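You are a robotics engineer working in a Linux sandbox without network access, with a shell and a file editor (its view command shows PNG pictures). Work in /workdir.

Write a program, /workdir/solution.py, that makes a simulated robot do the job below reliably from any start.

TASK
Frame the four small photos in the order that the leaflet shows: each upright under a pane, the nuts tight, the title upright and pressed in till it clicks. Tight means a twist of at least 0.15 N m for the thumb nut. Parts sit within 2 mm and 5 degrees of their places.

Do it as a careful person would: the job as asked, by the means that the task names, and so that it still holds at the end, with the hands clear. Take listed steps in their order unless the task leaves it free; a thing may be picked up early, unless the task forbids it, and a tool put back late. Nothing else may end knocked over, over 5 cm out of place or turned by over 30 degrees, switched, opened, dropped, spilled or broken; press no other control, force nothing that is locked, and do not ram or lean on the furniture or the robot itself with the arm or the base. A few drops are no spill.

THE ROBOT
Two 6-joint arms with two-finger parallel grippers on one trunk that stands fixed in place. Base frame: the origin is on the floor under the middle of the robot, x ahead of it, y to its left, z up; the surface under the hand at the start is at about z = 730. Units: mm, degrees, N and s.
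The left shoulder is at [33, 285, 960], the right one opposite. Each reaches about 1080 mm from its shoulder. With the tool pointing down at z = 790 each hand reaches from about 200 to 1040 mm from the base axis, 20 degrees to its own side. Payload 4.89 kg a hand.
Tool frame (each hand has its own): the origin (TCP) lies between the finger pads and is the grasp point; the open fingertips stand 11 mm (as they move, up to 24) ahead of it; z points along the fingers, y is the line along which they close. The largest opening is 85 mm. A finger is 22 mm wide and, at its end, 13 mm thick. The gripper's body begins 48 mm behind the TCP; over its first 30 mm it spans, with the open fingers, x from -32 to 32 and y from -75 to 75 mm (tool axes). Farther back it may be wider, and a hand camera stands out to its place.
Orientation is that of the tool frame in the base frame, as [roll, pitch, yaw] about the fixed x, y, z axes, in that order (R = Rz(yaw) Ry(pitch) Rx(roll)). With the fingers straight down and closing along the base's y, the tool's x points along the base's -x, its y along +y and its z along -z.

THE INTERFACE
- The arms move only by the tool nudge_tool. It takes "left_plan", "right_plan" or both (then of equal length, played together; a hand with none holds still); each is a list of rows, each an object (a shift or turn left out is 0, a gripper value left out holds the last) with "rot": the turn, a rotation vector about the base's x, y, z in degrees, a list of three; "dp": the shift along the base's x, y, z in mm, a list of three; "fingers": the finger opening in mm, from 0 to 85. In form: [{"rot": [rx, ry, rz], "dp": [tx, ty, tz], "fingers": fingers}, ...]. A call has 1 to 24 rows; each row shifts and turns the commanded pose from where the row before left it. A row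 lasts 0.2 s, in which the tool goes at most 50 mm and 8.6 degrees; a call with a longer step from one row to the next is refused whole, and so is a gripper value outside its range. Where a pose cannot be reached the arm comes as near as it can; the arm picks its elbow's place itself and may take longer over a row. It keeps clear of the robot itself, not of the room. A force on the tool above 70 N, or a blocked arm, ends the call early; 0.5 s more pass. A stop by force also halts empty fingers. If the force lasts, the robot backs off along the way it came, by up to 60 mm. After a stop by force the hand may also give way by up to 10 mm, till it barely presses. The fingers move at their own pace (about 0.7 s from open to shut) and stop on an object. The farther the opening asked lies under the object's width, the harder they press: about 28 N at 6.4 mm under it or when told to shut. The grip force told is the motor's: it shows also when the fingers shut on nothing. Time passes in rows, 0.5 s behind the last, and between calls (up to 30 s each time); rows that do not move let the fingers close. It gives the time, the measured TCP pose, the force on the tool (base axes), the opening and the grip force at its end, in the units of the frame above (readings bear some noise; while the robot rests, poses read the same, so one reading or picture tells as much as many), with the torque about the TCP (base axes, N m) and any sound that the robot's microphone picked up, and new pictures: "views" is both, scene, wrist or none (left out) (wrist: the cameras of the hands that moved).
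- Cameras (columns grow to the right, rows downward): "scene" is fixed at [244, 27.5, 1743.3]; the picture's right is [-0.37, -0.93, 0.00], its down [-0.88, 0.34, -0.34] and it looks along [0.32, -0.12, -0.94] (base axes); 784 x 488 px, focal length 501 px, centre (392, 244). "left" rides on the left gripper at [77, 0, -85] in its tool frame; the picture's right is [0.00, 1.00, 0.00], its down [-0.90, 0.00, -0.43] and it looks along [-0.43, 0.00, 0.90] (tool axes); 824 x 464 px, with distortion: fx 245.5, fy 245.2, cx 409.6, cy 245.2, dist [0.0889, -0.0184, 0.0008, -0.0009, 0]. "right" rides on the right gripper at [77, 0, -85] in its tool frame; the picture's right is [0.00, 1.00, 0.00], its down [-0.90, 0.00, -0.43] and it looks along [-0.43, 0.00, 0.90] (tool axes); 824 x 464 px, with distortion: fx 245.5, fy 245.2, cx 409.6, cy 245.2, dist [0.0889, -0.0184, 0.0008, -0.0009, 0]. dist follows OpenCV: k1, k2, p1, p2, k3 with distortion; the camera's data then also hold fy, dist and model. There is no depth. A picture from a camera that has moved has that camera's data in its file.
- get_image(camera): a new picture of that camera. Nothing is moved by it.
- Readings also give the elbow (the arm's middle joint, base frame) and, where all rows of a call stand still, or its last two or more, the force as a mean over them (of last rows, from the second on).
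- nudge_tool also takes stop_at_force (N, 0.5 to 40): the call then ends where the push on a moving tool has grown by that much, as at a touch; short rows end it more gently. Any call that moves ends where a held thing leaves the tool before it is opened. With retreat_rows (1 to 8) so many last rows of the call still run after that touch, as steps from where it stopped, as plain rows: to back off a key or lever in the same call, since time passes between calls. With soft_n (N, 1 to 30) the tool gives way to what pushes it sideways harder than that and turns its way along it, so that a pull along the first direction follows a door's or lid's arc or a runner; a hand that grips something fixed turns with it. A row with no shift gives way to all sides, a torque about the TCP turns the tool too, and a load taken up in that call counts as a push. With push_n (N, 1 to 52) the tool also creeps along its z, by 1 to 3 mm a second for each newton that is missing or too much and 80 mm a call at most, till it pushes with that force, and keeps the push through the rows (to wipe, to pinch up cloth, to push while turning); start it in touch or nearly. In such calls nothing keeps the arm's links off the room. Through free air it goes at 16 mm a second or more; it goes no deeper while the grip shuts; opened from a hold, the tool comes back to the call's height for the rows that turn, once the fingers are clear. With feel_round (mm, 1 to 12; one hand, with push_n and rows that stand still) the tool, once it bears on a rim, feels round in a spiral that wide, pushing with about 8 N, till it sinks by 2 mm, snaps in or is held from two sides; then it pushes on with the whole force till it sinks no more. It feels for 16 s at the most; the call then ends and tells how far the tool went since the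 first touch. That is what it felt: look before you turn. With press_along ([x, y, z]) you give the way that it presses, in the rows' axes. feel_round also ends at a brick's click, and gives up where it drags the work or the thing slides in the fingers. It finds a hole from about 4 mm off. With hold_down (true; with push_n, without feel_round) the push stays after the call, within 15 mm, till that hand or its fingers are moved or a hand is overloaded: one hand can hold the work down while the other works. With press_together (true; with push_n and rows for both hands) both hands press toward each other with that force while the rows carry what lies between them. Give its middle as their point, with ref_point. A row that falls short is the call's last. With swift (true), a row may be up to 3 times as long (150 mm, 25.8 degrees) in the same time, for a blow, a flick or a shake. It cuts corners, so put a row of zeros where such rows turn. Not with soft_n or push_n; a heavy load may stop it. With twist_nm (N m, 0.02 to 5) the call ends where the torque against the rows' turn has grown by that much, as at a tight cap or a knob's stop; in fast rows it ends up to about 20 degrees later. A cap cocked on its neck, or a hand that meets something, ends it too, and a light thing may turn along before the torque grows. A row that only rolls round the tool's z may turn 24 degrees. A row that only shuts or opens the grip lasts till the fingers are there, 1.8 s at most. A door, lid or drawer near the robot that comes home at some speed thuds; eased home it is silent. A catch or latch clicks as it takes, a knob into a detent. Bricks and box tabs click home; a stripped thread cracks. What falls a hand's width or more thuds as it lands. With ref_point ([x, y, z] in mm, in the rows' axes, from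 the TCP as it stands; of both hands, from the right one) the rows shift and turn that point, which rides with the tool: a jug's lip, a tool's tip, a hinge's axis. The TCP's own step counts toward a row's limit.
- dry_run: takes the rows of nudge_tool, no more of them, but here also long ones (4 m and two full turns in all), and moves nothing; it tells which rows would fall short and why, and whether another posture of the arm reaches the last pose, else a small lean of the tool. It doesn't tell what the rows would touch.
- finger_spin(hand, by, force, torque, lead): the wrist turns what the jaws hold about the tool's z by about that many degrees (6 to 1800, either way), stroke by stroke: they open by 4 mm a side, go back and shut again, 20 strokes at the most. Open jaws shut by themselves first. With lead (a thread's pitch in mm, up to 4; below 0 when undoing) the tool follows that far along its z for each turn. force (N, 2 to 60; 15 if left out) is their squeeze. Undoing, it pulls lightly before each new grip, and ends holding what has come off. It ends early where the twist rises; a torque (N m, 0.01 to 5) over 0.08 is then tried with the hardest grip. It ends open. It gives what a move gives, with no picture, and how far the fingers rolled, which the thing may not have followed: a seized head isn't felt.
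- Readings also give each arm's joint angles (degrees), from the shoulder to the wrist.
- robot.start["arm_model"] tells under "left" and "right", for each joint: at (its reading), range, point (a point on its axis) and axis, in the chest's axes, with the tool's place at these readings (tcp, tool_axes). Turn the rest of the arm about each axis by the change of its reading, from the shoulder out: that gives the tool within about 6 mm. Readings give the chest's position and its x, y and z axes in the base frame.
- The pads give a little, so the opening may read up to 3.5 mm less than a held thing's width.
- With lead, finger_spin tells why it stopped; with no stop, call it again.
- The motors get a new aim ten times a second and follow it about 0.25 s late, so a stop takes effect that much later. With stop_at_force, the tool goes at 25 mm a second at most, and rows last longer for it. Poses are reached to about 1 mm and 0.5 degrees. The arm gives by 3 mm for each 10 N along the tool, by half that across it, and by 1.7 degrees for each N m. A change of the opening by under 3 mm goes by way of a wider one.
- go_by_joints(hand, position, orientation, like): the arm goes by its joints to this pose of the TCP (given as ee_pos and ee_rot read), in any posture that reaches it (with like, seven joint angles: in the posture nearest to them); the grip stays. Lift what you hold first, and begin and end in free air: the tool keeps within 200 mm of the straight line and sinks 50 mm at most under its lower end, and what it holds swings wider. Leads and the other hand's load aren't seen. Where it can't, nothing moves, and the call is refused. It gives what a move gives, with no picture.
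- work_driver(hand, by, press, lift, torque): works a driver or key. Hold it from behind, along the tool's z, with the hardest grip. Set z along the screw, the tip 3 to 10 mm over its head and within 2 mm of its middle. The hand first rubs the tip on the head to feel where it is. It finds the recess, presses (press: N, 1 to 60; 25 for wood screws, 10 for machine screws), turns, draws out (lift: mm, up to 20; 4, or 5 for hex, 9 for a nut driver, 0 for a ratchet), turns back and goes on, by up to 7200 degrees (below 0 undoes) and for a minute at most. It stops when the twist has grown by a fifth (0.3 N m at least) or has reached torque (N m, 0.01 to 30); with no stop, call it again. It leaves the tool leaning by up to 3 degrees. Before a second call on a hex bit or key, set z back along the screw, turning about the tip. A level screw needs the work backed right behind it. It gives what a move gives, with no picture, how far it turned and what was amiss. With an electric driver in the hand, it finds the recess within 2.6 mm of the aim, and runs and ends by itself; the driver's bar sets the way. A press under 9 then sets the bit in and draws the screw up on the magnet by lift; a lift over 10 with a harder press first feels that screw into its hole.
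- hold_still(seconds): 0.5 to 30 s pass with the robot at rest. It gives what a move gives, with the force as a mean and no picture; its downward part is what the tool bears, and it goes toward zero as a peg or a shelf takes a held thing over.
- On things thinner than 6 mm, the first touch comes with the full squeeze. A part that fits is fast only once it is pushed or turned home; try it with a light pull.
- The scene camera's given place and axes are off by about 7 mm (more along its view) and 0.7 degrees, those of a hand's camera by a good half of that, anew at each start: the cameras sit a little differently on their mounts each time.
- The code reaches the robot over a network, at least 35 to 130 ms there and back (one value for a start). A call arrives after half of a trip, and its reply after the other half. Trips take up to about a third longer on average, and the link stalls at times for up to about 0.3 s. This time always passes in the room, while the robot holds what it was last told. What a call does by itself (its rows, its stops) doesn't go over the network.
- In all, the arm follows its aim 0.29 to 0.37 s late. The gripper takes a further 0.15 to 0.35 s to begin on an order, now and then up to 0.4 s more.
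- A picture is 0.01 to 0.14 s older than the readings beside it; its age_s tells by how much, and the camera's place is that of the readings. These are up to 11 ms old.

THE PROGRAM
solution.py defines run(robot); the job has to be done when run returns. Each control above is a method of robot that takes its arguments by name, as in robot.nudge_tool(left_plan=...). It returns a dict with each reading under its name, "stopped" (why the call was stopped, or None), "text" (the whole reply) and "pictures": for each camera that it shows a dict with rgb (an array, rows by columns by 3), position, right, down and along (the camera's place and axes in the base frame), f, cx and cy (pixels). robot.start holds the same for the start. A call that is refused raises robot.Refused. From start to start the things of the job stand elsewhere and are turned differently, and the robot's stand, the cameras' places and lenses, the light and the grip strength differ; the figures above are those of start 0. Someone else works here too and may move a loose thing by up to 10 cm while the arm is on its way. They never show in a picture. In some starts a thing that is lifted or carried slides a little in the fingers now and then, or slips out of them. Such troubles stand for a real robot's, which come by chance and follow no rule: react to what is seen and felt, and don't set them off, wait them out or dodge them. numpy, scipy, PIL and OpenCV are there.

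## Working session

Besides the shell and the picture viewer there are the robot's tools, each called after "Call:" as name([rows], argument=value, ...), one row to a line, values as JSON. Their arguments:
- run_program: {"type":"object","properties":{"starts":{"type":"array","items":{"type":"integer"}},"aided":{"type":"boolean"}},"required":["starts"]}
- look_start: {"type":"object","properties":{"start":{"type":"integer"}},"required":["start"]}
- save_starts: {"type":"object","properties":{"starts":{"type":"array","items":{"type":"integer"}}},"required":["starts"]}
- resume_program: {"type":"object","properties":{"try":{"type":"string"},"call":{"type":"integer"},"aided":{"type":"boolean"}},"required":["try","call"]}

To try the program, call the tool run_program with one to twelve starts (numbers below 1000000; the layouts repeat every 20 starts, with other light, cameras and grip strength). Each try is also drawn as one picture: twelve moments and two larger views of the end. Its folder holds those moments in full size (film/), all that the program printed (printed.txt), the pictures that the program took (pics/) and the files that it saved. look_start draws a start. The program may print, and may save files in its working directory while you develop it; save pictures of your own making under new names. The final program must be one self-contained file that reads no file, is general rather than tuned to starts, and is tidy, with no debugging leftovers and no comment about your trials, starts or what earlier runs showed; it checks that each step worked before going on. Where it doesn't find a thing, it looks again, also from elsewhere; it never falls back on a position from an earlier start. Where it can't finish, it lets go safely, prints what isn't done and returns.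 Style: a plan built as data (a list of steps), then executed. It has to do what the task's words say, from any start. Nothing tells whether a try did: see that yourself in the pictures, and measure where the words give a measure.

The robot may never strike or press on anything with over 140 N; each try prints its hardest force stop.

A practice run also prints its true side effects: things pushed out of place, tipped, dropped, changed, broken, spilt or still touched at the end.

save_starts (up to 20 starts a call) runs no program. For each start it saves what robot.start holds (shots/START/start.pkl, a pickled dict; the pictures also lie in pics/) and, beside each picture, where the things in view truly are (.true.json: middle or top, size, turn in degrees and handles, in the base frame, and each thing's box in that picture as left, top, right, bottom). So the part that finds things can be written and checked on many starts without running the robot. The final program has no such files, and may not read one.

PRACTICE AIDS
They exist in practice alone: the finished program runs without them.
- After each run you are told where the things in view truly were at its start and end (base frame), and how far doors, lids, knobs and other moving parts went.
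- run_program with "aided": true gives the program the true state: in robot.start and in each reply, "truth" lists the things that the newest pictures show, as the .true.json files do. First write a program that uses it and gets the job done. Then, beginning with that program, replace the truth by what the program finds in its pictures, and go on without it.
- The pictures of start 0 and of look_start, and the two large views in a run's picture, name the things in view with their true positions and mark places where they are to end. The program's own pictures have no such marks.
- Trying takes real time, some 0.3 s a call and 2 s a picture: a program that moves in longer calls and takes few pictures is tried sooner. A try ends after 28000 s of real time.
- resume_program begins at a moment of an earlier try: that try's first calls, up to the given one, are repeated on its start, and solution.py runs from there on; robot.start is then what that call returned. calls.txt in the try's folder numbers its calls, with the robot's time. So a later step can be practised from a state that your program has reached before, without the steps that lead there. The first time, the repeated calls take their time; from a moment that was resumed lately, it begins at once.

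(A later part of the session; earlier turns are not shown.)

```bash
cd /workdir/dev; sed -n 1,430p act.py
```

```text
# ---------------------------------------------------------------- an arm

class Mishap(Exception):
    """A step went otherwise than planned and has to be taken again."""


class Arm:
    def __init__(self, robot, name):
        self.robot, self.name = robot, name
        self.side = 1 if name == 'left' else -1
        self.axis = np.array([60, 420 * self.side])
        self.mount = MOUNT
        self.part = self.held = self.grasp = None
        self.read(robot.start)
        self.take_aim()

    def read(self, reply):
        R = Rotation.from_euler('xyz', reply[self.name + '_ee_rot'], degrees=True).as_matrix()
        self.hand = pose(reply[self.name + '_ee_pos'], R) @ TURNED_OVER
        self.opening = reply[self.name + '_width']
        self.heard = str(reply.get('heard') or '')
        return reply.get('stopped')

    def take_aim(self):
        """The commanded pose is not told: it is tracked as aim, a running mean of the poses reached."""
        self.aim, self.arrivals = self.hand.copy(), 1

    def nudge(self, rows, **options):
        try:
            return self.read(self.robot.nudge_tool(**{self.name + '_plan': rows}, **options))
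        except self.robot.Refused as refusal:
            raise Mishap(str(refusal)) from refusal

    def look(self):
        picture = self.robot.get_image(camera=self.name)['pictures'][self.name]
        return View(picture, self.hand @ TURNED_OVER, self.mount, self.opening)

    def joints(self, hand):
        """The angles of the first and the last joint at a pose."""
        x, y = hand[:2, 3] - self.axis
        first = np.degrees(np.arctan2(-self.side * y, x) - np.arcsin(134 / max(np.hypot(x, y), 134)))
        return first, wrap(first + self.side * yaw_of(hand))

    def spare_reach(self, hand):
        wrist = carry(hand, (0, 0, 242))
        reach = np.hypot(100 + np.sqrt(max(817 ** 2 - (wrist[2] - 960) ** 2, 0)), 134)
        return reach - norm(wrist[:2] - self.axis)

    def reaches(self, hand):
        return self.spare_reach(raised(hand, 40)) > 3 and abs(self.joints(hand)[1]) < 168

    def nearest(self, hand):
        """The pose drawn in, if need be, to where the arm reaches it."""
        inward = self.axis - hand[:2, 3]
        pull = max(0, 5 - self.spare_reach(hand)) * inward / norm(inward)
        first, last = self.joints(pose(hand[:3, 3] + (*pull, 0), hand[:3, :3]))
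        return shifted(hand, np.r_[pull, 0, 0, 0, self.side * (np.clip(last, -170, 170) - last)])

    def rows_to(self, goal, pace):
        """Rows along a straight line that turn the way that keeps the last joint within its range."""
        ends = []
        for T in self.aim, goal:
            first, last = self.joints(T)
            lean = Rotation.from_matrix(T[:3, :3] @ turn(0, 0, -yaw_of(T))).as_rotvec(degrees=True)
            ends.append(np.r_[T[:3, 3], lean[:2], self.side * (last - first)])
        change = ends[1] - ends[0]
        count = int(max(norm(change[:3]) / pace, norm(change[3:]) / 8)) + 1
        turns = [turn(*v[3:5], 0) @ turn(0, 0, v[5]) for v in np.linspace(*ends, count + 1)]
        return [{'dp': (change[:3] / count).tolist(),
                 'rot': Rotation.from_matrix(b @ a.T).as_rotvec(degrees=True).tolist()}
                for a, b in zip(turns, turns[1:])]

    def move(self, goal, pace=40, guard=None, opening=None):
        """Goes straight to goal. With a guard it stops at a touch of that force, and tells whether it did."""
        rows = self.rows_to(goal, pace) + ([] if guard else [{'dp': [0, 0, 0]}])
        if opening is not None:
            rows[0]['fingers'] = opening
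        options = {'stop_at_force': guard} if guard else {}
        for first in range(0, len(rows), 24):
            stopped = self.nudge(rows[first:first + 24], **options)
            if stopped and guard and 'as was asked' in stopped:
                line = goal[:3, 3] - self.aim[:3, 3]
                gone = line * ((self.hand - self.aim)[:3, 3] @ line) / (line @ line)
                self.aim = pose(self.aim[:3, 3] + gone, goal[:3, :3])
                return True
            if stopped:
                self.take_aim()
                raise Mishap(stopped)
        miss = (self.hand - goal)[:3, 3]
        if norm(miss) > 8:
            self.take_aim()
            raise Mishap('the arm fell short')
        self.arrivals += 1
        self.aim = pose(goal[:3, 3] + miss * (0 if guard else max(1 / self.arrivals, 0.2)), goal[:3, :3])
        return False

    def settle(self, goal, yaw_slack):
        """Goes to goal and takes up the play in the wrist. Gives the aim that holds the hand there."""
        aim = goal
        for _ in range(5):
            self.move(aim)
            error = Rotation.from_matrix(goal[:3, :3] @ self.hand[:3, :3].T).as_rotvec(degrees=True)
            if abs(error[2]) < yaw_slack and norm(error[:2]) < 0.7:
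                break
            aim = shifted(aim, np.r_[0, 0, 0, error])
        return pose(goal[:3, 3], self.aim[:3, :3])

    def fingers(self, opening):
        self.nudge([{'fingers': opening}])

    def push(self, force, feel=None):
        """Presses down with a force, feeling round for the way in if asked to."""
        self.nudge([{'dp': [0, 0, 0]}] * 3, push_n=force, **({'feel_round': feel} if feel else {}))
        self.take_aim()

    def spin(self, degrees, torque):
        stopped = self.read(self.robot.finger_spin(hand=self.name, by=degrees, lead=THREAD_PITCH, torque=torque))
        self.take_aim()
        return stopped


# ---------------------------------------------------------------- parts and grips

# Where a part may be gripped: the place in its frame, the hand's turn, and its width there.
# It is mounted from the first of its grips; the others serve where it is hemmed in.
Grip = namedtuple('Grip', 'x y yaw width')
CARD_GRIPS = [Grip(x, 0, 0, 50) for x in (0, 12, -12, 24, -24)] + [Grip(0, y, 90, 72) for y in (0, 13, -13)]
GRIPS = {'photo': CARD_GRIPS, 'pane': CARD_GRIPS, 'front': [Grip(0, 0, 0, 30)], 'back': [Grip(-14, 0, 0, 21)],
         'title': [Grip(0, y, 90, 16) for y in (0, 20, -20)] + [Grip(0, 0, 0, 70)], 'nut': [Grip(0, 0, 0, 22)]}

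# How far the fingertips should, and must at least, reach down a part's sides.
DEPTH = {'photo': (7, 2.5), 'pane': (4.5, 2.5), 'front': (8, 5), 'back': (6, 3), 'title': (5, 3), 'nut': (8, 5)}

SPARE_OPENING = 11
PITCH_RANGE = (-22, 35)
HAND_CORNERS = np.array([(x, y, z) for x, z, half in ((32, 48, 75), (-32, 48, 75), (-95, 70, 65))
                         for y in (-half, 0, half)], float)

# A way to take a part up: the hand's pose, the width gripped, and whether the part can be mounted from it.
Grasp = namedtuple('Grasp', 'hand width direct cost')
Step = namedtuple('Step', 'action part base place')

THREAD_PITCH = 1.0
TIGHT = 0.15
TRIES = 10


class Part:
    """What is known of a part. Once mounted, it goes where its base goes."""

    def __init__(self, name):
        self.name = name
        self.kind = next(kind for kind in SIZE if kind in name)
        self.height = SIZE[self.kind][2]
        self.base = self.place = self.own_pose = None
        self.lost, self.mounted = True, False
        self.filled = 0
        self.false_leads = []

    @property
    def goal(self):
        return self.base.pose @ self.place

    @property
    def pose(self):
        return self.goal if self.mounted else self.own_pose

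    @pose.setter
    def pose(self, T):
        if self.mounted:
            self.base.pose = T @ inv(self.place)
        else:
            self.own_pose = T

    def half_height(self, T):
        x, y, z = np.abs(T[2, :3]) * SIZE[self.kind] / 2
        return z + (np.hypot(x, y) if self.kind == 'nut' else x + y)

    def hold(self, grip, yaw=0, pitch=0):
        """The hand's pose for a grip, in the part's frame."""
        reach = tip(grip.width) - DEPTH[self.kind][0] + self.height / 2
        return flat(grip.x, grip.y, 0, grip.yaw + yaw) @ pose(R=turn(0, pitch, 0)) @ pose((0, 0, reach))

    def turns(self):
        return range(0, 360, 15 if self.kind == 'nut' else 180)

    def alike(self, T):
        """The poses that are as good as T."""
        return [T @ flat(0, 0, 0, a) for a in self.turns()] if self.kind in ('nut', 'pane') else [T]


def grid(xs, ys, z=0):
    return np.array([(x, y, z) for x in xs for y in ys], float)


def fingertips(width, margin):
    """Points, in the hand's frame, over all that the fingertips sweep as they close on a width."""
    across = np.linspace(width / 2 + 2, (width + SPARE_OPENING) / 2 + 13 + margin, 6)
    return grid(np.linspace(-11 - margin, 11 + margin, 7), np.r_[across, -across], -tip(width))


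def pitch_cost(pitch):
    """Leaning the hand is awkward, the more so toward the side of its camera."""
    return pitch ** 2 / (50 if pitch > 0 else 20)


# ---------------------------------------------------------------- the job

class Job:
    def __init__(self, robot, plan):
        self.arms = [Arm(robot, 'left'), Arm(robot, 'right')]
        self.parts = {step.part: Part(step.part) for step in plan if step.part}
        for step in plan:
            if step.base:
                self.parts[step.part].base, self.parts[step.part].place = self.parts[step.base], pose(step.place)
        self.front, self.back = self.parts['front'], self.parts['back']
        self.tray = flat(650, 0, 740)

    # ------------------------------------------------------------ getting about

    def clear_height(self, arm):
        """The hand's height at which its fingers and its load pass over the studs."""
        below = 25
        if arm.part is not None:
            load = arm.aim @ arm.held
            below = max(below, arm.aim[2, 3] - load[2, 3] + arm.part.half_height(load))
        return self.tray[2, 3] + 46 + below

    def rise(self, arm, opening=None):
        lift = self.clear_height(arm) - arm.aim[2, 3]
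        if lift > 3:
            arm.move(arm.nearest(raised(arm.aim, lift)), pace=20)
        if opening is not None and abs(arm.opening - opening) > 3:
            arm.fingers(opening)

    def park(self, arm):
        home = flat(450, 520 * arm.side, 1000)
        if apart(arm.aim, home) > 20:
            self.rise(arm)
            arm.move(arm.nearest(raised(arm.aim, max(0, 900 - arm.aim[2, 3]))))
            arm.move(home)

    def travel(self, arm, hand, opening=None):
        """Takes the hand over everything to above a pose, with the other arm out of the way."""
        self.park(self.arms[arm is self.arms[0]])
        self.rise(arm)
        arm.move(arm.nearest(raised(hand, max(0, self.clear_height(arm) - hand[2, 3]))), opening=opening)

    def nearer_arm(self, T):
        return max(self.arms, key=lambda arm: arm.spare_reach(levelled(T)))

    def overlook(self, arm, x, y, yaw=0):
        """A wide view of the place x, y on the parts board."""
        self.travel(arm, self.tray @ flat(min(x + 20, 200), y, 240, yaw), opening=85)
        return arm.look()

    def ground(self, points, but):
        """The height of whatever is known to lie under each point, one part aside."""
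        layers = [heights(points, self.tray, TRAY_RELIEF)]
        for part in self.parts.values():
            if part is not but and not part.lost:
                T = part.pose
                layers.append(heights(points, raised(T, part.half_height(T) - part.height / 2), RELIEF[part.kind]))
        return np.max(layers, 0)

    def headroom(self, T, points, but):
        """How far points given in the frame T keep above the ground."""
        points = carry(T, points)
        return (points[:, 2] - self.ground(points, but)).min()

    # ------------------------------------------------------------ finding things

    def sightings(self, views, part):
        """Where the pictures may show a part, the likeliest first."""
        found = []
        height = self.tray[2, 3] + part.height / 2 + (10 if part.kind in ('photo', 'pane', 'front') else 0)
        for view in views:
            if SIZE[part.kind] not in view.candidates:
                view.candidates[SIZE[part.kind]] = candidates(view, part, (*view.tool[:2, 3], height), (230, 300))
            for rough, score in view.candidates[SIZE[part.kind]]:
                T, quality = (rough, score) if part.kind == 'nut' else self.appraise(view, part, rough)
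                if quality > 0.5 and self.plausible(view, part, T):
                    astray = max(0, *(np.abs(carry(inv(self.tray), T[:3, 3])[:2]) - np.divide(TRAY_SIZE, 2) - 20))
                    astray += 0 if part.pose is None else apart(T, part.pose) / 5
                    found.append((quality - astray / 200, T))
        return [T for _, T in sorted(found, key=lambda f: -f[0])]

    def appraise(self, view, part, rough):
        """Fits a part to a rough pose, either way round, and rates the likeness from 0 to 1."""
        T, agreement, in_sight = fit([view], part, rough, (20, 20, 5, 0.01, 0.01, 9))
        T, likeness = self.upright([view], part, T)
        if part.kind == 'title':
            likeness = 0.75 + 0.25 * likeness
        return T, agreement * min(1, in_sight / 0.7) * likeness

    def upright(self, views, part, T):
        """The pose turned to match the part's face, and how well the face matches."""
        if part.kind == 'pane':
            pictured = max(photo_likeness(views[-1], U, name) for name in PHOTOS for U in (T, T @ HALF_TURN))
            return T, float(pictured < 0.88)
        if part.kind == 'photo':
            rate = lambda U: 4 * max(photo_likeness(v, U, part.name) for v in views) - 3
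        elif part.kind == 'title':
            rate = lambda U: min(1, max(title_likeness(v, U) for v in views) / 0.75)
        else:
            return T, 1.0
        return max(((U, rate(U)) for U in (T, T @ HALF_TURN)), key=lambda f: f[1])

    def plausible(self, view, part, T):
        """Not a drawing on the leaflet, not a thing of another job, and not a part known already."""
        x, y, _ = carry(inv(self.tray), T[:3, 3])
        if part is not self.front and not (-260 < x < 330 and abs(y) < TRAY_SIZE[1] / 2 + 100):
            return False
        if part is not self.front and x > TRAY_SIZE[0] / 2 + 20:
            around = view.rectify(T, np.array(SIZE[part.kind][:2]) / 2 + 15, 2.0)[0]
            if np.median(yellowness(around)) < np.median(yellowness(view.rgb[:280:8, ::8])) - 0.15:
                return False
        for other in self.parts.values():
            if other is not part and not other.lost and other.kind not in ('front', 'back'):
                if SIZE[other.kind] == SIZE[part.kind] and apart(T, other.pose) < 15:
                    return False
                if part.kind == 'nut' and not other.mounted and inside(carry(inv(other.pose), T[:3, 3]), 0, SIZE[other.kind]):
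                    return False
        return sum(apart(T, lead) < 12 for lead in part.false_leads) < 2

    def search(self, part):
        """Looks for a part round its last place, and then all over the table."""
        spots = [(x, y) for y in (0, 250, -250) for x in (-50, 190)]
        if part.pose is not None:
            x, y, _ = carry(inv(self.tray), part.pose[:3, 3])
            spots.sort(key=lambda s: np.hypot(s[0] - x, s[1] - y))
            spots = [(x, y), (x + 70, y), (x - 70, y)] + spots
        for yaw in 0, 40, -40:
            for x, y in spots:
                arm = self.nearer_arm(self.tray @ flat(x, y, 0))
                found = self.sightings([self.overlook(arm, x, y, yaw)], part)
                if found:
                    part.pose, part.lost = found[0], False
                    return
            part.false_leads.clear()
        raise Mishap(f'the {part.name} is nowhere to be seen')

    def inspect(self, arm, part, yaw):
        """Measures a part from close by, in two views. Tells whether it is there."""
        big = part.kind in ('front', 'back')
        above = flat(*part.pose[:3, 3], yaw)
        aside = np.sign(carry(inv(above), (*arm.axis, 0))[1])
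        views = []
        for offset in [(15, 40 * aside, 130), (15, 0, 100)] if big else [(5, 50 * aside, 80), (0, 0, 55)]:
            self.travel(arm, above @ pose(offset), opening=85)
            views.append(arm.look())
        if part.kind == 'nut':
            near = [T for T, score in candidates(views[1], part, part.pose[:3, 3], (40, 40))
                    if score > 0.5 and apart(T, part.pose) < 16]
            T, agreement, in_sight = fit_nut(views, part, near[0] if near else part.pose)
        else:
            fits = [fit(views, part, raised(part.pose, dz), LEVEL if part is self.back else ANYHOW, (12, 7, 4, 2.5))
                    for dz in (0, -8, 8)]
            T, agreement, in_sight = max(fits, key=lambda f: f[1])
        T, likeness = self.upright(views, part, T)
        if agreement < 0.62 or in_sight < 0.5 or likeness < 0.6:
            part.false_leads.append(part.pose)
            part.lost = True
            return False
        if part.kind == 'nut' and tilt_of(T) > 75:
            way = np.degrees(np.arctan2(T[1, 2], T[0, 2]))
            T = flat(*T[:3, 3], wrap(way, 180) + 180) @ pose(R=turn(0, 90, 0))
        part.pose = self.grounded(views, part, T)
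        return True

    def grounded(self, views, part, T):
        """A part that lies nearly level at the height of its support is fitted as lying on it."""
        if tilt_of(T) > {'nut': 10, 'front': 1.5}.get(part.kind, 3):
            return T
        under = carry(T, grid(*(np.linspace(-0.4, 0.4, 17) * side for side in SIZE[part.kind][:2])))
        z = self.ground(under, part).max() + part.height / 2
        if part.mounted or part is self.back:
            z = part.goal[2, 3] if part.mounted else self.tray[2, 3] + part.height / 2
        z = z if abs(z - T[2, 3]) < 3 else T[2, 3]
        return fit(views, part, flat(*T[:2, 3], z, yaw_of(T)), LYING, (4, 2.5))[0]

    def locate(self, part, arm=None):
        for _ in range(6):
            if part.lost:
                self.search(part)
            if self.inspect(arm or self.nearer_arm(part.pose), part, 0):
                return
        raise Mishap(f'the {part.name} could not be made out')

    def track(self, view, base):
        """Follows small shifts of the back or the front in a close view; after a large one it counts as lost."""
        T, agreement, _ = fit([view], base, base.pose)
        spot = pose(carry(inv(T), view.tool[:3, 3]) * (1, 1, 0))
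        shift = (T @ spot - base.pose @ spot)[:3, 3]
        if agreement < 0.55 or norm(shift) > 4 or abs(wrap(yaw_of(T) - yaw_of(base.pose))) > 1.2:
            base.lost = True
        else:
            base.pose = shifted(base.pose, np.r_[shift * min(1, 0.4 + norm(shift) / 3), 0, 0, 0])

    # ------------------------------------------------------------ the survey

    def learn_camera(self, arm):
        """Works out how the arm's camera sits on its hand, from views of the front."""
        s, front = arm.side, self.front
        F = flat(*front.pose[:3, 3])
        self.travel(arm, F @ flat(50, 230 * s, 225), opening=85)
        views = [arm.look()]
        for offset, yaw, lean in (((-20, 70 * s, 128), 0, (0, 0)), ((0, 0, 120), 70 * s, (0, 10)),
                                  ((5, -80 * s, 106), -20 * s, (15 * s, 15)), ((0, 0, 120), -110 * s, (0, 10))):
            self.travel(arm, F @ flat(*offset, yaw) @ pose(R=turn(*lean, 0)))
            views.append(arm.look())
        first = arm is self.arms[0]
        mount, T, agreement = calibrate(views, front, front.pose, 99 if first else 0.1)
        if agreement < 0.8:
            front.lost = True
            raise Mishap('the views of the front do not agree')
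        if first:
            top = self.feel_height(arm, raised(T, 5))
            mount, T, _ = calibrate(views, front, raised(T, top - 5 - T[2, 3]), 0.1)
            self.tray = (T if abs(yaw_of(T)) < 90 else T @ HALF_TURN) @ pose(TRAY_FROM_FRONT)
        arm.mount, front.pose = mount, T
        return views[0]

    def feel_height(self, arm, T):
        """The height of the surface near T, felt with the shut fingertips."""
        hand = flat(*T[:2, 3], T[2, 3] + tip(0))
        self.travel(arm, hand, opening=0)
        arm.move(raised(hand, 8), pace=4, guard=3) or arm.move(raised(hand, -8), pace=0.8, guard=3)
```

```bash
cd /workdir/dev; sed -n '431,$p' act.py; cat hooks.py
```

```text
        height = arm.hand[2, 3] - tip(0)
        self.rise(arm, 85)
        return height

    def survey(self, _):
        views = []
        for arm in self.arms:
            if self.front.lost:
                self.search(self.front)
            views += [self.learn_camera(arm), self.overlook(arm, 190, 250 * arm.side)]
        for part in sorted(self.parts.values(), key=lambda part: part.kind == 'nut'):
            if part.lost:
                for T in self.sightings(views, part)[:1]:
                    part.pose, part.lost = T, False

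    # ------------------------------------------------------------ choosing grips and ways

    def grasps(self, arm, part):
        """The ways in which an arm can take a part up."""
        T, leaning = part.pose, tilt_of(part.pose) > 4
        if part.kind == 'nut' and not leaning:
            T = flat(*T[:3, 3])
        for index, grip in enumerate(GRIPS[part.kind]):
            for yaw in part.turns():
                G = T @ flat(0, 0, 0, grip.yaw + yaw)
                if abs(G[2, 1]) > (0.2 if part.kind == 'nut' else 0.4):
                    continue
                plumb = np.degrees(np.arctan2(G[2, 0], G[2, 2]))
                for lean in {0, np.clip(-plumb, *PITCH_RANGE), -7, -14, -21, 12, 24} if leaning else (0, -7, -14, -21):
                    pitch = plumb + lean
                    grasp = self.fit_fingers(arm, part, T @ part.hold(grip, yaw, pitch), grip.width)
                    if grasp:
                        direct = index == 0 and abs(pitch) < 2 and not (leaning and part.kind == 'nut')
                        cost = grasp.cost + pitch_cost(lean) + pitch_cost(pitch) + abs(grip.x + grip.y) / 3
                        yield grasp._replace(direct=direct, cost=cost)
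                        if not leaning:
                            break

    def fit_fingers(self, arm, part, hand, width):
        """A grasp with the fingers as deep as the ground lets them go, or None."""
        if not arm.reaches(hand) or self.headroom(hand, HAND_CORNERS, part) < 10:
            return None
        wanted, least = DEPTH[part.kind]
        short, short_with_margin = (max(0, 0.4 - self.headroom(hand, fingertips(width, m), part)) for m in (1.2, 5))
        if wanted - short < least:
            return None
        cost = 10 * short + 3 * min(short_with_margin, 10) + abs(yaw_of(hand)) / 10 + apart(arm.aim, hand) / 100
        return Grasp(hand @ pose((0, 0, short)), width, False, cost)

    def placing(self, arm, part, held, goal):
        """The best hand pose that brings a part held in this way to its goal, or None."""
        hands = [T @ inv(held) for T in part.alike(goal)]
        hands = [hand for hand in hands if tilt_of(hand) < 4.5 and arm.reaches(hand)]
        return min(hands, key=lambda hand: abs(yaw_of(hand)), default=None)

    def route(self, part, goal):
        """The cheapest arm and grasp to take a part toward its goal; the grasp has no hand if there is none."""
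        options = [(self.nearer_arm(part.pose), Grasp(None, 0, False, 9999))]
        for arm in self.arms:
            for grasp in self.grasps(arm, part):
                there = self.placing(arm, part, inv(grasp.hand) @ part.pose, goal) if grasp.direct else None
                onward = 100 if there is None else abs(yaw_of(there)) / 8 + max(0, 20 - arm.spare_reach(there)) / 4
                options.append((arm, grasp._replace(cost=grasp.cost + onward)))
        return min(options, key=lambda option: option[1].cost)

    def resting_place(self, arm):
        """Where to set a held part down so that either hand can take it up afresh."""
        part = arm.part
        if part is self.back:
            return flat(*(arm.hand @ arm.held)[:2, 3], self.tray[2, 3] + 9, yaw_of(arm.hand @ arm.held))
        if part is self.front:
            spots = [self.tray @ inv(pose(TRAY_FROM_FRONT)) @ flat(0, 0, 0, a) for a in (0, 180)]
        elif part.kind in ('photo', 'pane'):
            spots = [self.front.pose @ flat(7, y, 7, a) for y in (0, 72, -72) for a in (0, 180)]
        else:
            spots = [self.tray @ flat(x, y, part.height / 2, a)
                     for x in (-95, -60) for y in (0, 135, -135) for a in range(0, 360, 30)]
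        pitch = -np.degrees(np.arctan2(arm.held[0, 2], arm.held[2, 2]))
        overturn = pose(R=turn(0, np.clip(pitch, *PITCH_RANGE) - pitch, 0))
        holds = [part.hold(GRIPS[part.kind][0], yaw) for yaw in part.turns()[::6 if part.kind == 'nut' else 1]]
        around = grid(*(np.linspace(-0.5, 0.5, 15) * (side + 40) for side in SIZE[part.kind][:2]), -part.height / 2)
        options = []
        for spot in spots:
            hand = spot @ inv(arm.held)
            hand = hand @ pose(arm.held[:3, 3]) @ overturn @ pose(-arm.held[:3, 3])
            if arm.reaches(hand):
                onward = any(other.reaches(spot @ hold) and self.placing(other, part, inv(hold), part.goal) is not None
                             for other in self.arms for hold in holds)
                crowded = self.headroom(spot, around, part) < -1.5
                cost = 300 * crowded + 100 * (not onward) + abs(yaw_of(hand)) / 10 + apart(spot, part.goal) / 100
                options.append((cost, hand @ arm.held))
        return min(options, key=lambda option: option[0])[1]

    # ------------------------------------------------------------ taking up and setting down

    def holding(self, arm):
        return arm.part is not None and -5 < arm.opening - arm.grasp.width < 4

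    def check_hold(self, arm):
        if not self.holding(arm):
            raise Mishap(f'the {arm.part.name} is not in the fingers')

    def take(self, part, goal):
        """Takes a part up and lifts it. Gives the arm that holds it."""
        for _ in range(6):
            if part.lost:
                self.search(part)
            arm, grasp = self.route(part, goal)
            if self.inspect(arm, part, 0 if grasp.hand is None else yaw_of(grasp.hand)):
                chosen, grasp = self.route(part, goal)
                if chosen is arm:
                    break
        else:
            raise Mishap(f'the {part.name} could not be made out')
        hand = grasp.hand
        if hand is None:
            raise Mishap(f'there is no way to grip the {part.name}')
        self.travel(arm, hand)
        arm.fingers(grasp.width + SPARE_OPENING)
        if arm.move(raised(hand, 10), pace=5, guard=6) or arm.move(hand, pace=2, guard=5):
            if arm.hand[2, 3] - hand[2, 3] > 2:
                raise Mishap(f'the fingers met something beside the {part.name}')
            arm.move(raised(arm.aim, 2))
        elif part.kind == 'pane':
            for _ in range(4):
                if abs(arm.hand[2, 3] - hand[2, 3]) > 0.5:
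                    arm.move(raised(hand, 1))
                    arm.move(hand)
        arm.fingers(grasp.width - 10)
        planned, found = inv(hand) @ part.pose, inv(arm.hand) @ part.pose
        pitch = np.degrees(np.arctan2(found[0, 2], found[2, 2]))
        yaw = 0 if part.kind == 'nut' else round(yaw_of(planned) / 90) * 90
        arm.part, arm.grasp = part, grasp
        arm.held = pose((found[0, 3], 0, found[2, 3]), turn(0, pitch, 0) @ turn(0, 0, yaw))
        self.check_hold(arm)
        arm.move(raised(arm.aim, 6), pace=3)
        self.rise(arm)
        self.check_hold(arm)
        return arm

    def check_seat(self, arm, view):
        """Measures how the held part sits in the fingers. Tells whether that is fit for mounting it."""
        part = arm.part
        freedom = (9, 9, 3, 2, 12, 3) if part.kind != 'nut' else (9, 9, 1, 12, 12, 12)
        free, agreement, _ = fit([view], part, arm.hand @ arm.held, freedom, (10, 5, 2.5))
        if agreement < 0.55:
            return part.kind == 'pane'
        change = inv(arm.hand) @ free
        if tilt_of(inv(arm.held) @ change) > (9 if part.kind == 'nut' else 3.5) or norm((change - arm.held)[:3, 3]) > 3.5:
            arm.held = change
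            return False
        change = inv(arm.hand) @ fit([view], part, arm.hand @ arm.held, LYING, (5, 2.5))[0]
        if part is self.front:
            arm.held = change
        elif abs(change[0, 3] - arm.held[0, 3]) > 1:
            arm.held[0, 3] = change[0, 3]
        return True

    def let_go(self, arm):
        arm.part.pose = arm.hand @ arm.held
        arm.fingers(arm.grasp.width + 7)
        arm.part = None
        self.rise(arm)

    def set_down(self, arm, spot):
        part = arm.part
        hand = spot @ inv(arm.held)
        self.swing(arm, hand)
        self.check_hold(arm)
        early = part.half_height(spot) - part.height / 2 + 7
        arm.move(raised(hand, early), pace=5, guard=5) or arm.move(raised(hand, -4), pace=1, guard=3)
        self.let_go(arm)
        part.pose = flat(*part.pose[:2, 3], spot[2, 3], yaw_of(part.pose))

    def swing(self, arm, hand):
        """Carries the held part to above a hand pose; the long front is turned where it was taken up."""
        if arm.part is self.front and abs(wrap(yaw_of(hand) - yaw_of(arm.aim))) > 20:
            self.travel(arm, arm.aim)
            self.travel(arm, self.tray @ pose((-95, 0, 0)) @ pose(R=inv(self.tray)[:3, :3] @ hand[:3, :3]))
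        self.travel(arm, hand)

    def recover(self):
        """Empties the hands after a mishap."""
        for arm in self.arms:
            part = arm.part
            if self.holding(arm):
                try:
                    self.rise(arm)
                    self.set_down(arm, self.resting_place(arm))
                except Mishap as mishap:
                    print(f'While setting the {part.name} down: {mishap}')
            if arm.part is not None:
                self.let_go(arm)
                part.pose = flat(*part.pose[:2, 3], self.tray[2, 3] + part.height / 2, yaw_of(part.pose))
                part.lost = True
            self.rise(arm)

    def fetch(self, part):
        """Brings a part to above its place, by way of a resting place where one grip will not do.
        Gives the arm and the hand pose in which the part would be home."""
        base = part.base
        for _ in range(5):
            if base.lost or part is self.front:
                self.locate(base)
                self.bring_in_reach()
            self.choose(part)
            arm = self.take(part, part.goal)
            hand = self.placing(arm, part, arm.held, part.goal) if arm.grasp.direct else None
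            if hand is not None:
                self.swing(arm, hand)
                self.check_hold(arm)
                view = arm.look()
                seated = self.check_seat(arm, view)
                if part is not self.front:
                    view.hide_part(part.kind, arm.hand @ arm.held)
                    self.track(view, base)
                hand = self.placing(arm, part, arm.held, part.goal)
                if seated and not base.lost and hand is not None:
                    return arm, hand
            self.set_down(arm, self.resting_place(arm))
        raise Mishap(f'the {part.name} could not be brought to its place')

    def choose(self, part):
        """Panes are alike and so are nuts: the name goes to the loose one that is handiest."""
        if part.kind in ('pane', 'nut') and (part.pose is None or not part.lost):
            loose = [p for p in self.parts.values() if p.kind == part.kind and not p.mounted]
            best = min(loose, key=lambda p: 9000 if p.lost else self.route(p, part.goal)[1].cost)
            part.pose, part.lost, best.pose, best.lost = best.pose, best.lost, part.pose, part.lost

    def lower(self, arm, hand, entry, force, feel, slack):
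        """Lowers the held part into its place, feeling for the way in if it stops on the rim."""
        aim = arm.settle(raised(hand, entry + 3), 0.15 if arm.part is self.front else 0.5)
        arm.move(raised(aim, -entry - 5.5), pace=1, guard=force)
        self.check_hold(arm)
        if arm.hand[2, 3] - hand[2, 3] > slack:
            arm.push(force + 2, feel)
            self.check_hold(arm)
        if arm.hand[2, 3] - hand[2, 3] > slack:
            raise Mishap(f'the {arm.part.name} does not go in')

    def confirm(self, arm, part):
        """Looks whether a part that has been let go sits in its place."""
        self.travel(arm, raised(arm.aim, 30), opening=85)
        view = arm.look()
        if part is not self.front:
            self.track(view, part.base)
        T, agreement, _ = fit([view], part, part.goal, LYING, (5, 2.5))
        T, likeness = self.upright([view], part, T)
        turned = 0 if part.kind == 'nut' else abs(wrap(yaw_of(T) - yaw_of(part.goal)))
        if part.kind == 'pane':
            return T
        if agreement < 0.55 or likeness < 0.5 or apart(T, part.goal) > 2 or turned > 3:
            raise Mishap(f'the {part.name} is not seen in its place')
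        return T

    # ------------------------------------------------------------ the steps

    def bring_in_reach(self, back=None):
        """Slides the back board, as little as will do, till one arm or the other reaches every stud."""
        def spare(T):
            return min(max(arm.spare_reach(T @ flat(x, y, 80)) for arm in self.arms) for x, y in STUDS)

        if back is not None:
            self.locate(back)
        back = self.back
        if self.front.mounted or spare(back.pose) > 4:
            return
        border = grid(np.linspace(-71, 71, 25), np.linspace(-166, 166, 56), -7)
        moves = [(x, y, a) for x in range(-120, 1, 4) for y in range(-40, 41, 10) for a in range(-12, 13, 4)]
        for x, y, a in sorted(moves, key=lambda m: np.hypot(*m[:2]) + abs(m[2])):
            spot = shifted(back.pose, np.array([x, y, 0, 0, 0, a]))
            if spare(spot) > 7 and self.headroom(spot, border, back) > 0:
                break
        else:
            raise Mishap('there is no room to bring the back board within reach')
        self.set_down(self.take(back, spot), spot)
        self.locate(back)
        if spare(back.pose) < 4:
            raise Mishap('the back board is still out of reach')

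    def lay_photo(self, photo):
        arm, hand = self.fetch(photo)
        self.lower(arm, hand, entry=11, force=5, feel=3, slack=2.5)
        self.let_go(arm)
        self.confirm(arm, photo)
        photo.mounted = True
        self.back.filled += 1

    def lay_pane(self, pane):
        arm, hand = self.fetch(pane)
        self.lower(arm, hand, entry=4, force=5, feel=3, slack=2)
        self.let_go(arm)
        self.confirm(arm, pane)
        pane.mounted = True

    def lay_front(self, front):
        arm, hand = self.fetch(front)
        self.lower(arm, hand, entry=19, force=7, feel=3, slack=1.5)
        self.let_go(arm)
        T = self.confirm(arm, front)
        front.mounted = True
        front.pose = T

    def screw_nut(self, nut):
        arm, hand = self.fetch(nut)
        self.lower(arm, raised(hand, 5.7), entry=3.3, force=4, feel=2, slack=1.2)
        for _ in range(6):
            stopped = arm.spin(1800, 0.25)
            if stopped:
                break
        nut.pose, arm.part = arm.hand @ arm.held, None
        self.travel(arm, flat(*arm.aim[:3, 3]))
        twist = re.search(r'([\d.]+) N m', stopped or '')
        if 'torque asked' not in (stopped or '') and not (twist and float(twist[1]) > 1.15 * TIGHT):
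            raise Mishap(f'the {nut.name} is not tight: {stopped}')
        self.confirm(arm, nut)
        nut.mounted = True

    def press_title(self, title):
        arm, hand = self.fetch(title)
        arm.move(raised(arm.settle(raised(hand, 8), 0.3), -8), pace=1, guard=3)
        clicked = bool(arm.heard)
        for force, feel in (10, 2), (25, None):
            if not clicked:
                arm.push(force, feel)
                clicked = bool(arm.heard)
        self.check_hold(arm)
        if not clicked:
            raise Mishap('the title does not click in')
        self.let_go(arm)
        self.confirm(arm, title)
        title.mounted = True

    def perform(self, step):
        for _ in range(TRIES):
            try:
                step.action(self, self.parts.get(step.part))
                return True
            except Mishap as mishap:
                print(f'{step.part or "survey"}: {mishap}')
                self.recover()
        return False


def make_plan():
    """The leaflet's steps: what is done, with which part, on which other, and where its middle ends."""
    return [Step(Job.survey, None, None, None),
            Step(Job.bring_in_reach, 'back', None, None),
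            *[Step(Job.lay_photo, name, 'back', (*pocket, 3)) for name, pocket in zip(PHOTOS, POCKETS)],
            *[Step(Job.lay_pane, f'pane {i}', 'back', (*pocket, 7)) for i, pocket in enumerate(POCKETS, 1)],
            Step(Job.lay_front, 'front', 'back', (0, 0, 14)),
            *[Step(Job.screw_nut, f'nut {i}', 'front', (*stud, 10)) for i, stud in enumerate(STUDS, 1)],
            Step(Job.press_title, 'title', 'front', (*SLOT, 6))]


def run(robot):
    plan = make_plan()
    job = Job(robot, plan)
    for index, step in enumerate(plan):
        if not job.perform(step):
            print('Not done:', ', '.join(later.part for later in plan[index:] if later.part))
            break
    for arm in job.arms:
        job.park(arm)


# ======== development hooks ========
import pickle, traceback, time, sys
np.set_printoptions(precision=1, suppress=True, linewidth=200)
DEV = dict(truth=[], t=0, log=[], views=[], lines=[])
def note(*a):
    s = f"{DEV['t']:6.1f} " + ' '.join(str(round(float(x), 2)) if isinstance(x, (float, np.floating)) else str(x) for x in a)
    DEV['lines'].append(s)
_print = print
def print(*a):
    note('PRINT', *a); _print(round(DEV['t']), ' '.join(map(str, a)).replace('; the commanded pose is now the measured one', ''))
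def ps(T): return f'{T[:3,3]} y{yaw_of(T):.1f} t{tilt_of(T):.1f}'
class Spy:
    def __init__(s, r): s.r = r; s.start = r.start; s.Refused = r.Refused; s.n = 0
    def __getattr__(s, name):
        def f(**k):
            if DEV['t'] > CAP: raise TimeoutError('cap')
            rep = getattr(s.r, name)(**k); s.n += 1
            if 't' in rep: DEV['t'] = rep['t']
            if name == 'get_image' and rep.get('truth'): DEV['truth'] = rep['truth']
            if name != 'get_image':
                h = k.get('hand') or ('left' if 'left_plan' in k else 'right')
                rows = k.get(h + '_plan', [])
                d = np.sum([r.get('dp', [0, 0, 0]) for r in rows], 0) if rows else ''
                o = {a: b for a, b in k.items() if not a.endswith('plan')}
                note('      .', s.n, h[0], name[:6], len(rows), d, [r['fingers'] for r in rows if 'fingers' in r], o or '', '->', np.array(rep[h+'_ee_pos']), np.array(rep[h+'_ee_rot']), 'F', np.array(rep[h+'_wrist_force']), 'w', rep[h+'_width'],
                     (rep.get('stopped') or '')[:(12 if 'as was asked' in (rep.get('stopped') or '') else 300)], 'HEARD ' + str(rep['heard']) if rep.get('heard') else '', rep.get('fingers rolled', ''))
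            return rep
        return f
def true_err(kind, T):
    ts = [t for t in DEV['truth'] if kind in t['name'] and 'parts board' not in t['name']]
    if not ts: return ''
    t = min(ts, key=lambda t: norm(np.array(t['centre']) - T[:3, 3])); c = np.array(t['centre'])
    if kind == 'back': c[2] -= 9.5
    return f"err {T[:3,3]-c} yaw {wrap(yaw_of(T)-t['yaw']-90):.1f} truetilt {t['tilt']}"
def wrapm(cls, name, after):
    f = getattr(cls, name)
    def g(*a, **k):
        r = f(*a, **k); after(r, *a, **k); return r
    setattr(cls, name, g)
def _look(r, arm):
    DEV['views'].append(dict(h=arm.name, hand=arm.hand.copy(), mount=arm.mount.copy(), opening=arm.opening, held=None if arm.part is None else (arm.part.name, arm.held.copy()), truth=DEV['truth'], t=DEV['t'], filled=DEV['job'].back.filled, focal=r.focal, centre=r.centre, dist=r.dist))
    note('    look', len(DEV['views']) - 1)
wrapm(Arm, 'look', _look)
_fit = fit
def fit(views, part, guess, *a):
    r = _fit(views, part, guess, *a); kind = part.kind
    who = sys._getframe(1).f_code.co_name
    if who in ('track', 'confirm', 'check_seat', 'grounded', 'inspect'):
        note('    fit', who, kind, ps(r[0]), 'moved', (r[0] - guess)[:3, 3], 'agree', r[1], 'sight', r[2], true_err(kind, r[0]))
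    return r
_fit_nut = fit_nut
def fit_nut(*a):
    r = _fit_nut(*a); note('    fit_nut', ps(r[0]), r[1], r[2], true_err('nut', r[0])); return r
_cal = calibrate
def calibrate(*a):
    r = _cal(*a); note('  calibrate', (r[0] - MOUNT)[:3, 3], ps(r[1]), r[2], true_err('front', r[1])); return r
wrapm(Job, 'inspect', lambda r, j, arm, part, yaw: note('  inspect', part.name, arm.name, r, ps(part.pose)))
wrapm(Job, 'search', lambda r, j, part: note('  search', part.name, ps(part.pose), true_err(part.kind, part.pose)))
wrapm(Job, 'take', lambda r, j, part, goal: note('  took', part.name, r.name, 'held', ps(r.held), 'direct', r.grasp.direct, 'cost', r.grasp.cost))
wrapm(Job, 'check_seat', lambda r, j, arm, v: note('  seat', r, ps(arm.held)))
wrapm(Job, 'set_down', lambda r, j, arm, spot: note('  set down', ps(spot)))
wrapm(Job, 'fetch', lambda r, j, step: note('  fetched; home hand', ps(r[1])))
_push = Arm.push
def push(arm, force, feel=None):
    DEV.setdefault('feels', []).append(arm.part.name if arm.part else '-'); return _push(arm, force, feel)
Arm.push = push
_perform = Job.perform
def perform(j, step):
    note('STEP', step.part); DEV['job'] = j
    if step.part in SKIP: return True
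    r = _perform(j, step)
    if step.part is None:
        for p in j.parts.values(): note('  survey', p.name, 'LOST' if p.lost else ps(p.pose) + ' ' + true_err(p.kind, p.pose))
    return r
Job.perform = perform
if QUICK:
    _spin = Arm.spin
    def spin(arm, degrees, torque):
        _spin(arm, 300, torque); return 'torque asked'
    Arm.spin = spin
_run = run
def run(robot):
    t0 = time.process_time()
    try:
        _run(Spy(robot))
    except TimeoutError:
        print('TIME CAP')
    except Exception:
        print(traceback.format_exc())
    print('end; feels', DEV.get('feels'), 'cpu', round(time.process_time() - t0), 'pics', len(DEV['views']))
    open('notes.txt', 'w').write('\n'.join(DEV['lines']) + '\n')
    pickle.dump(DEV['views'], open('views.pkl', 'wb'))

TRIES = DEV_TRIES
```

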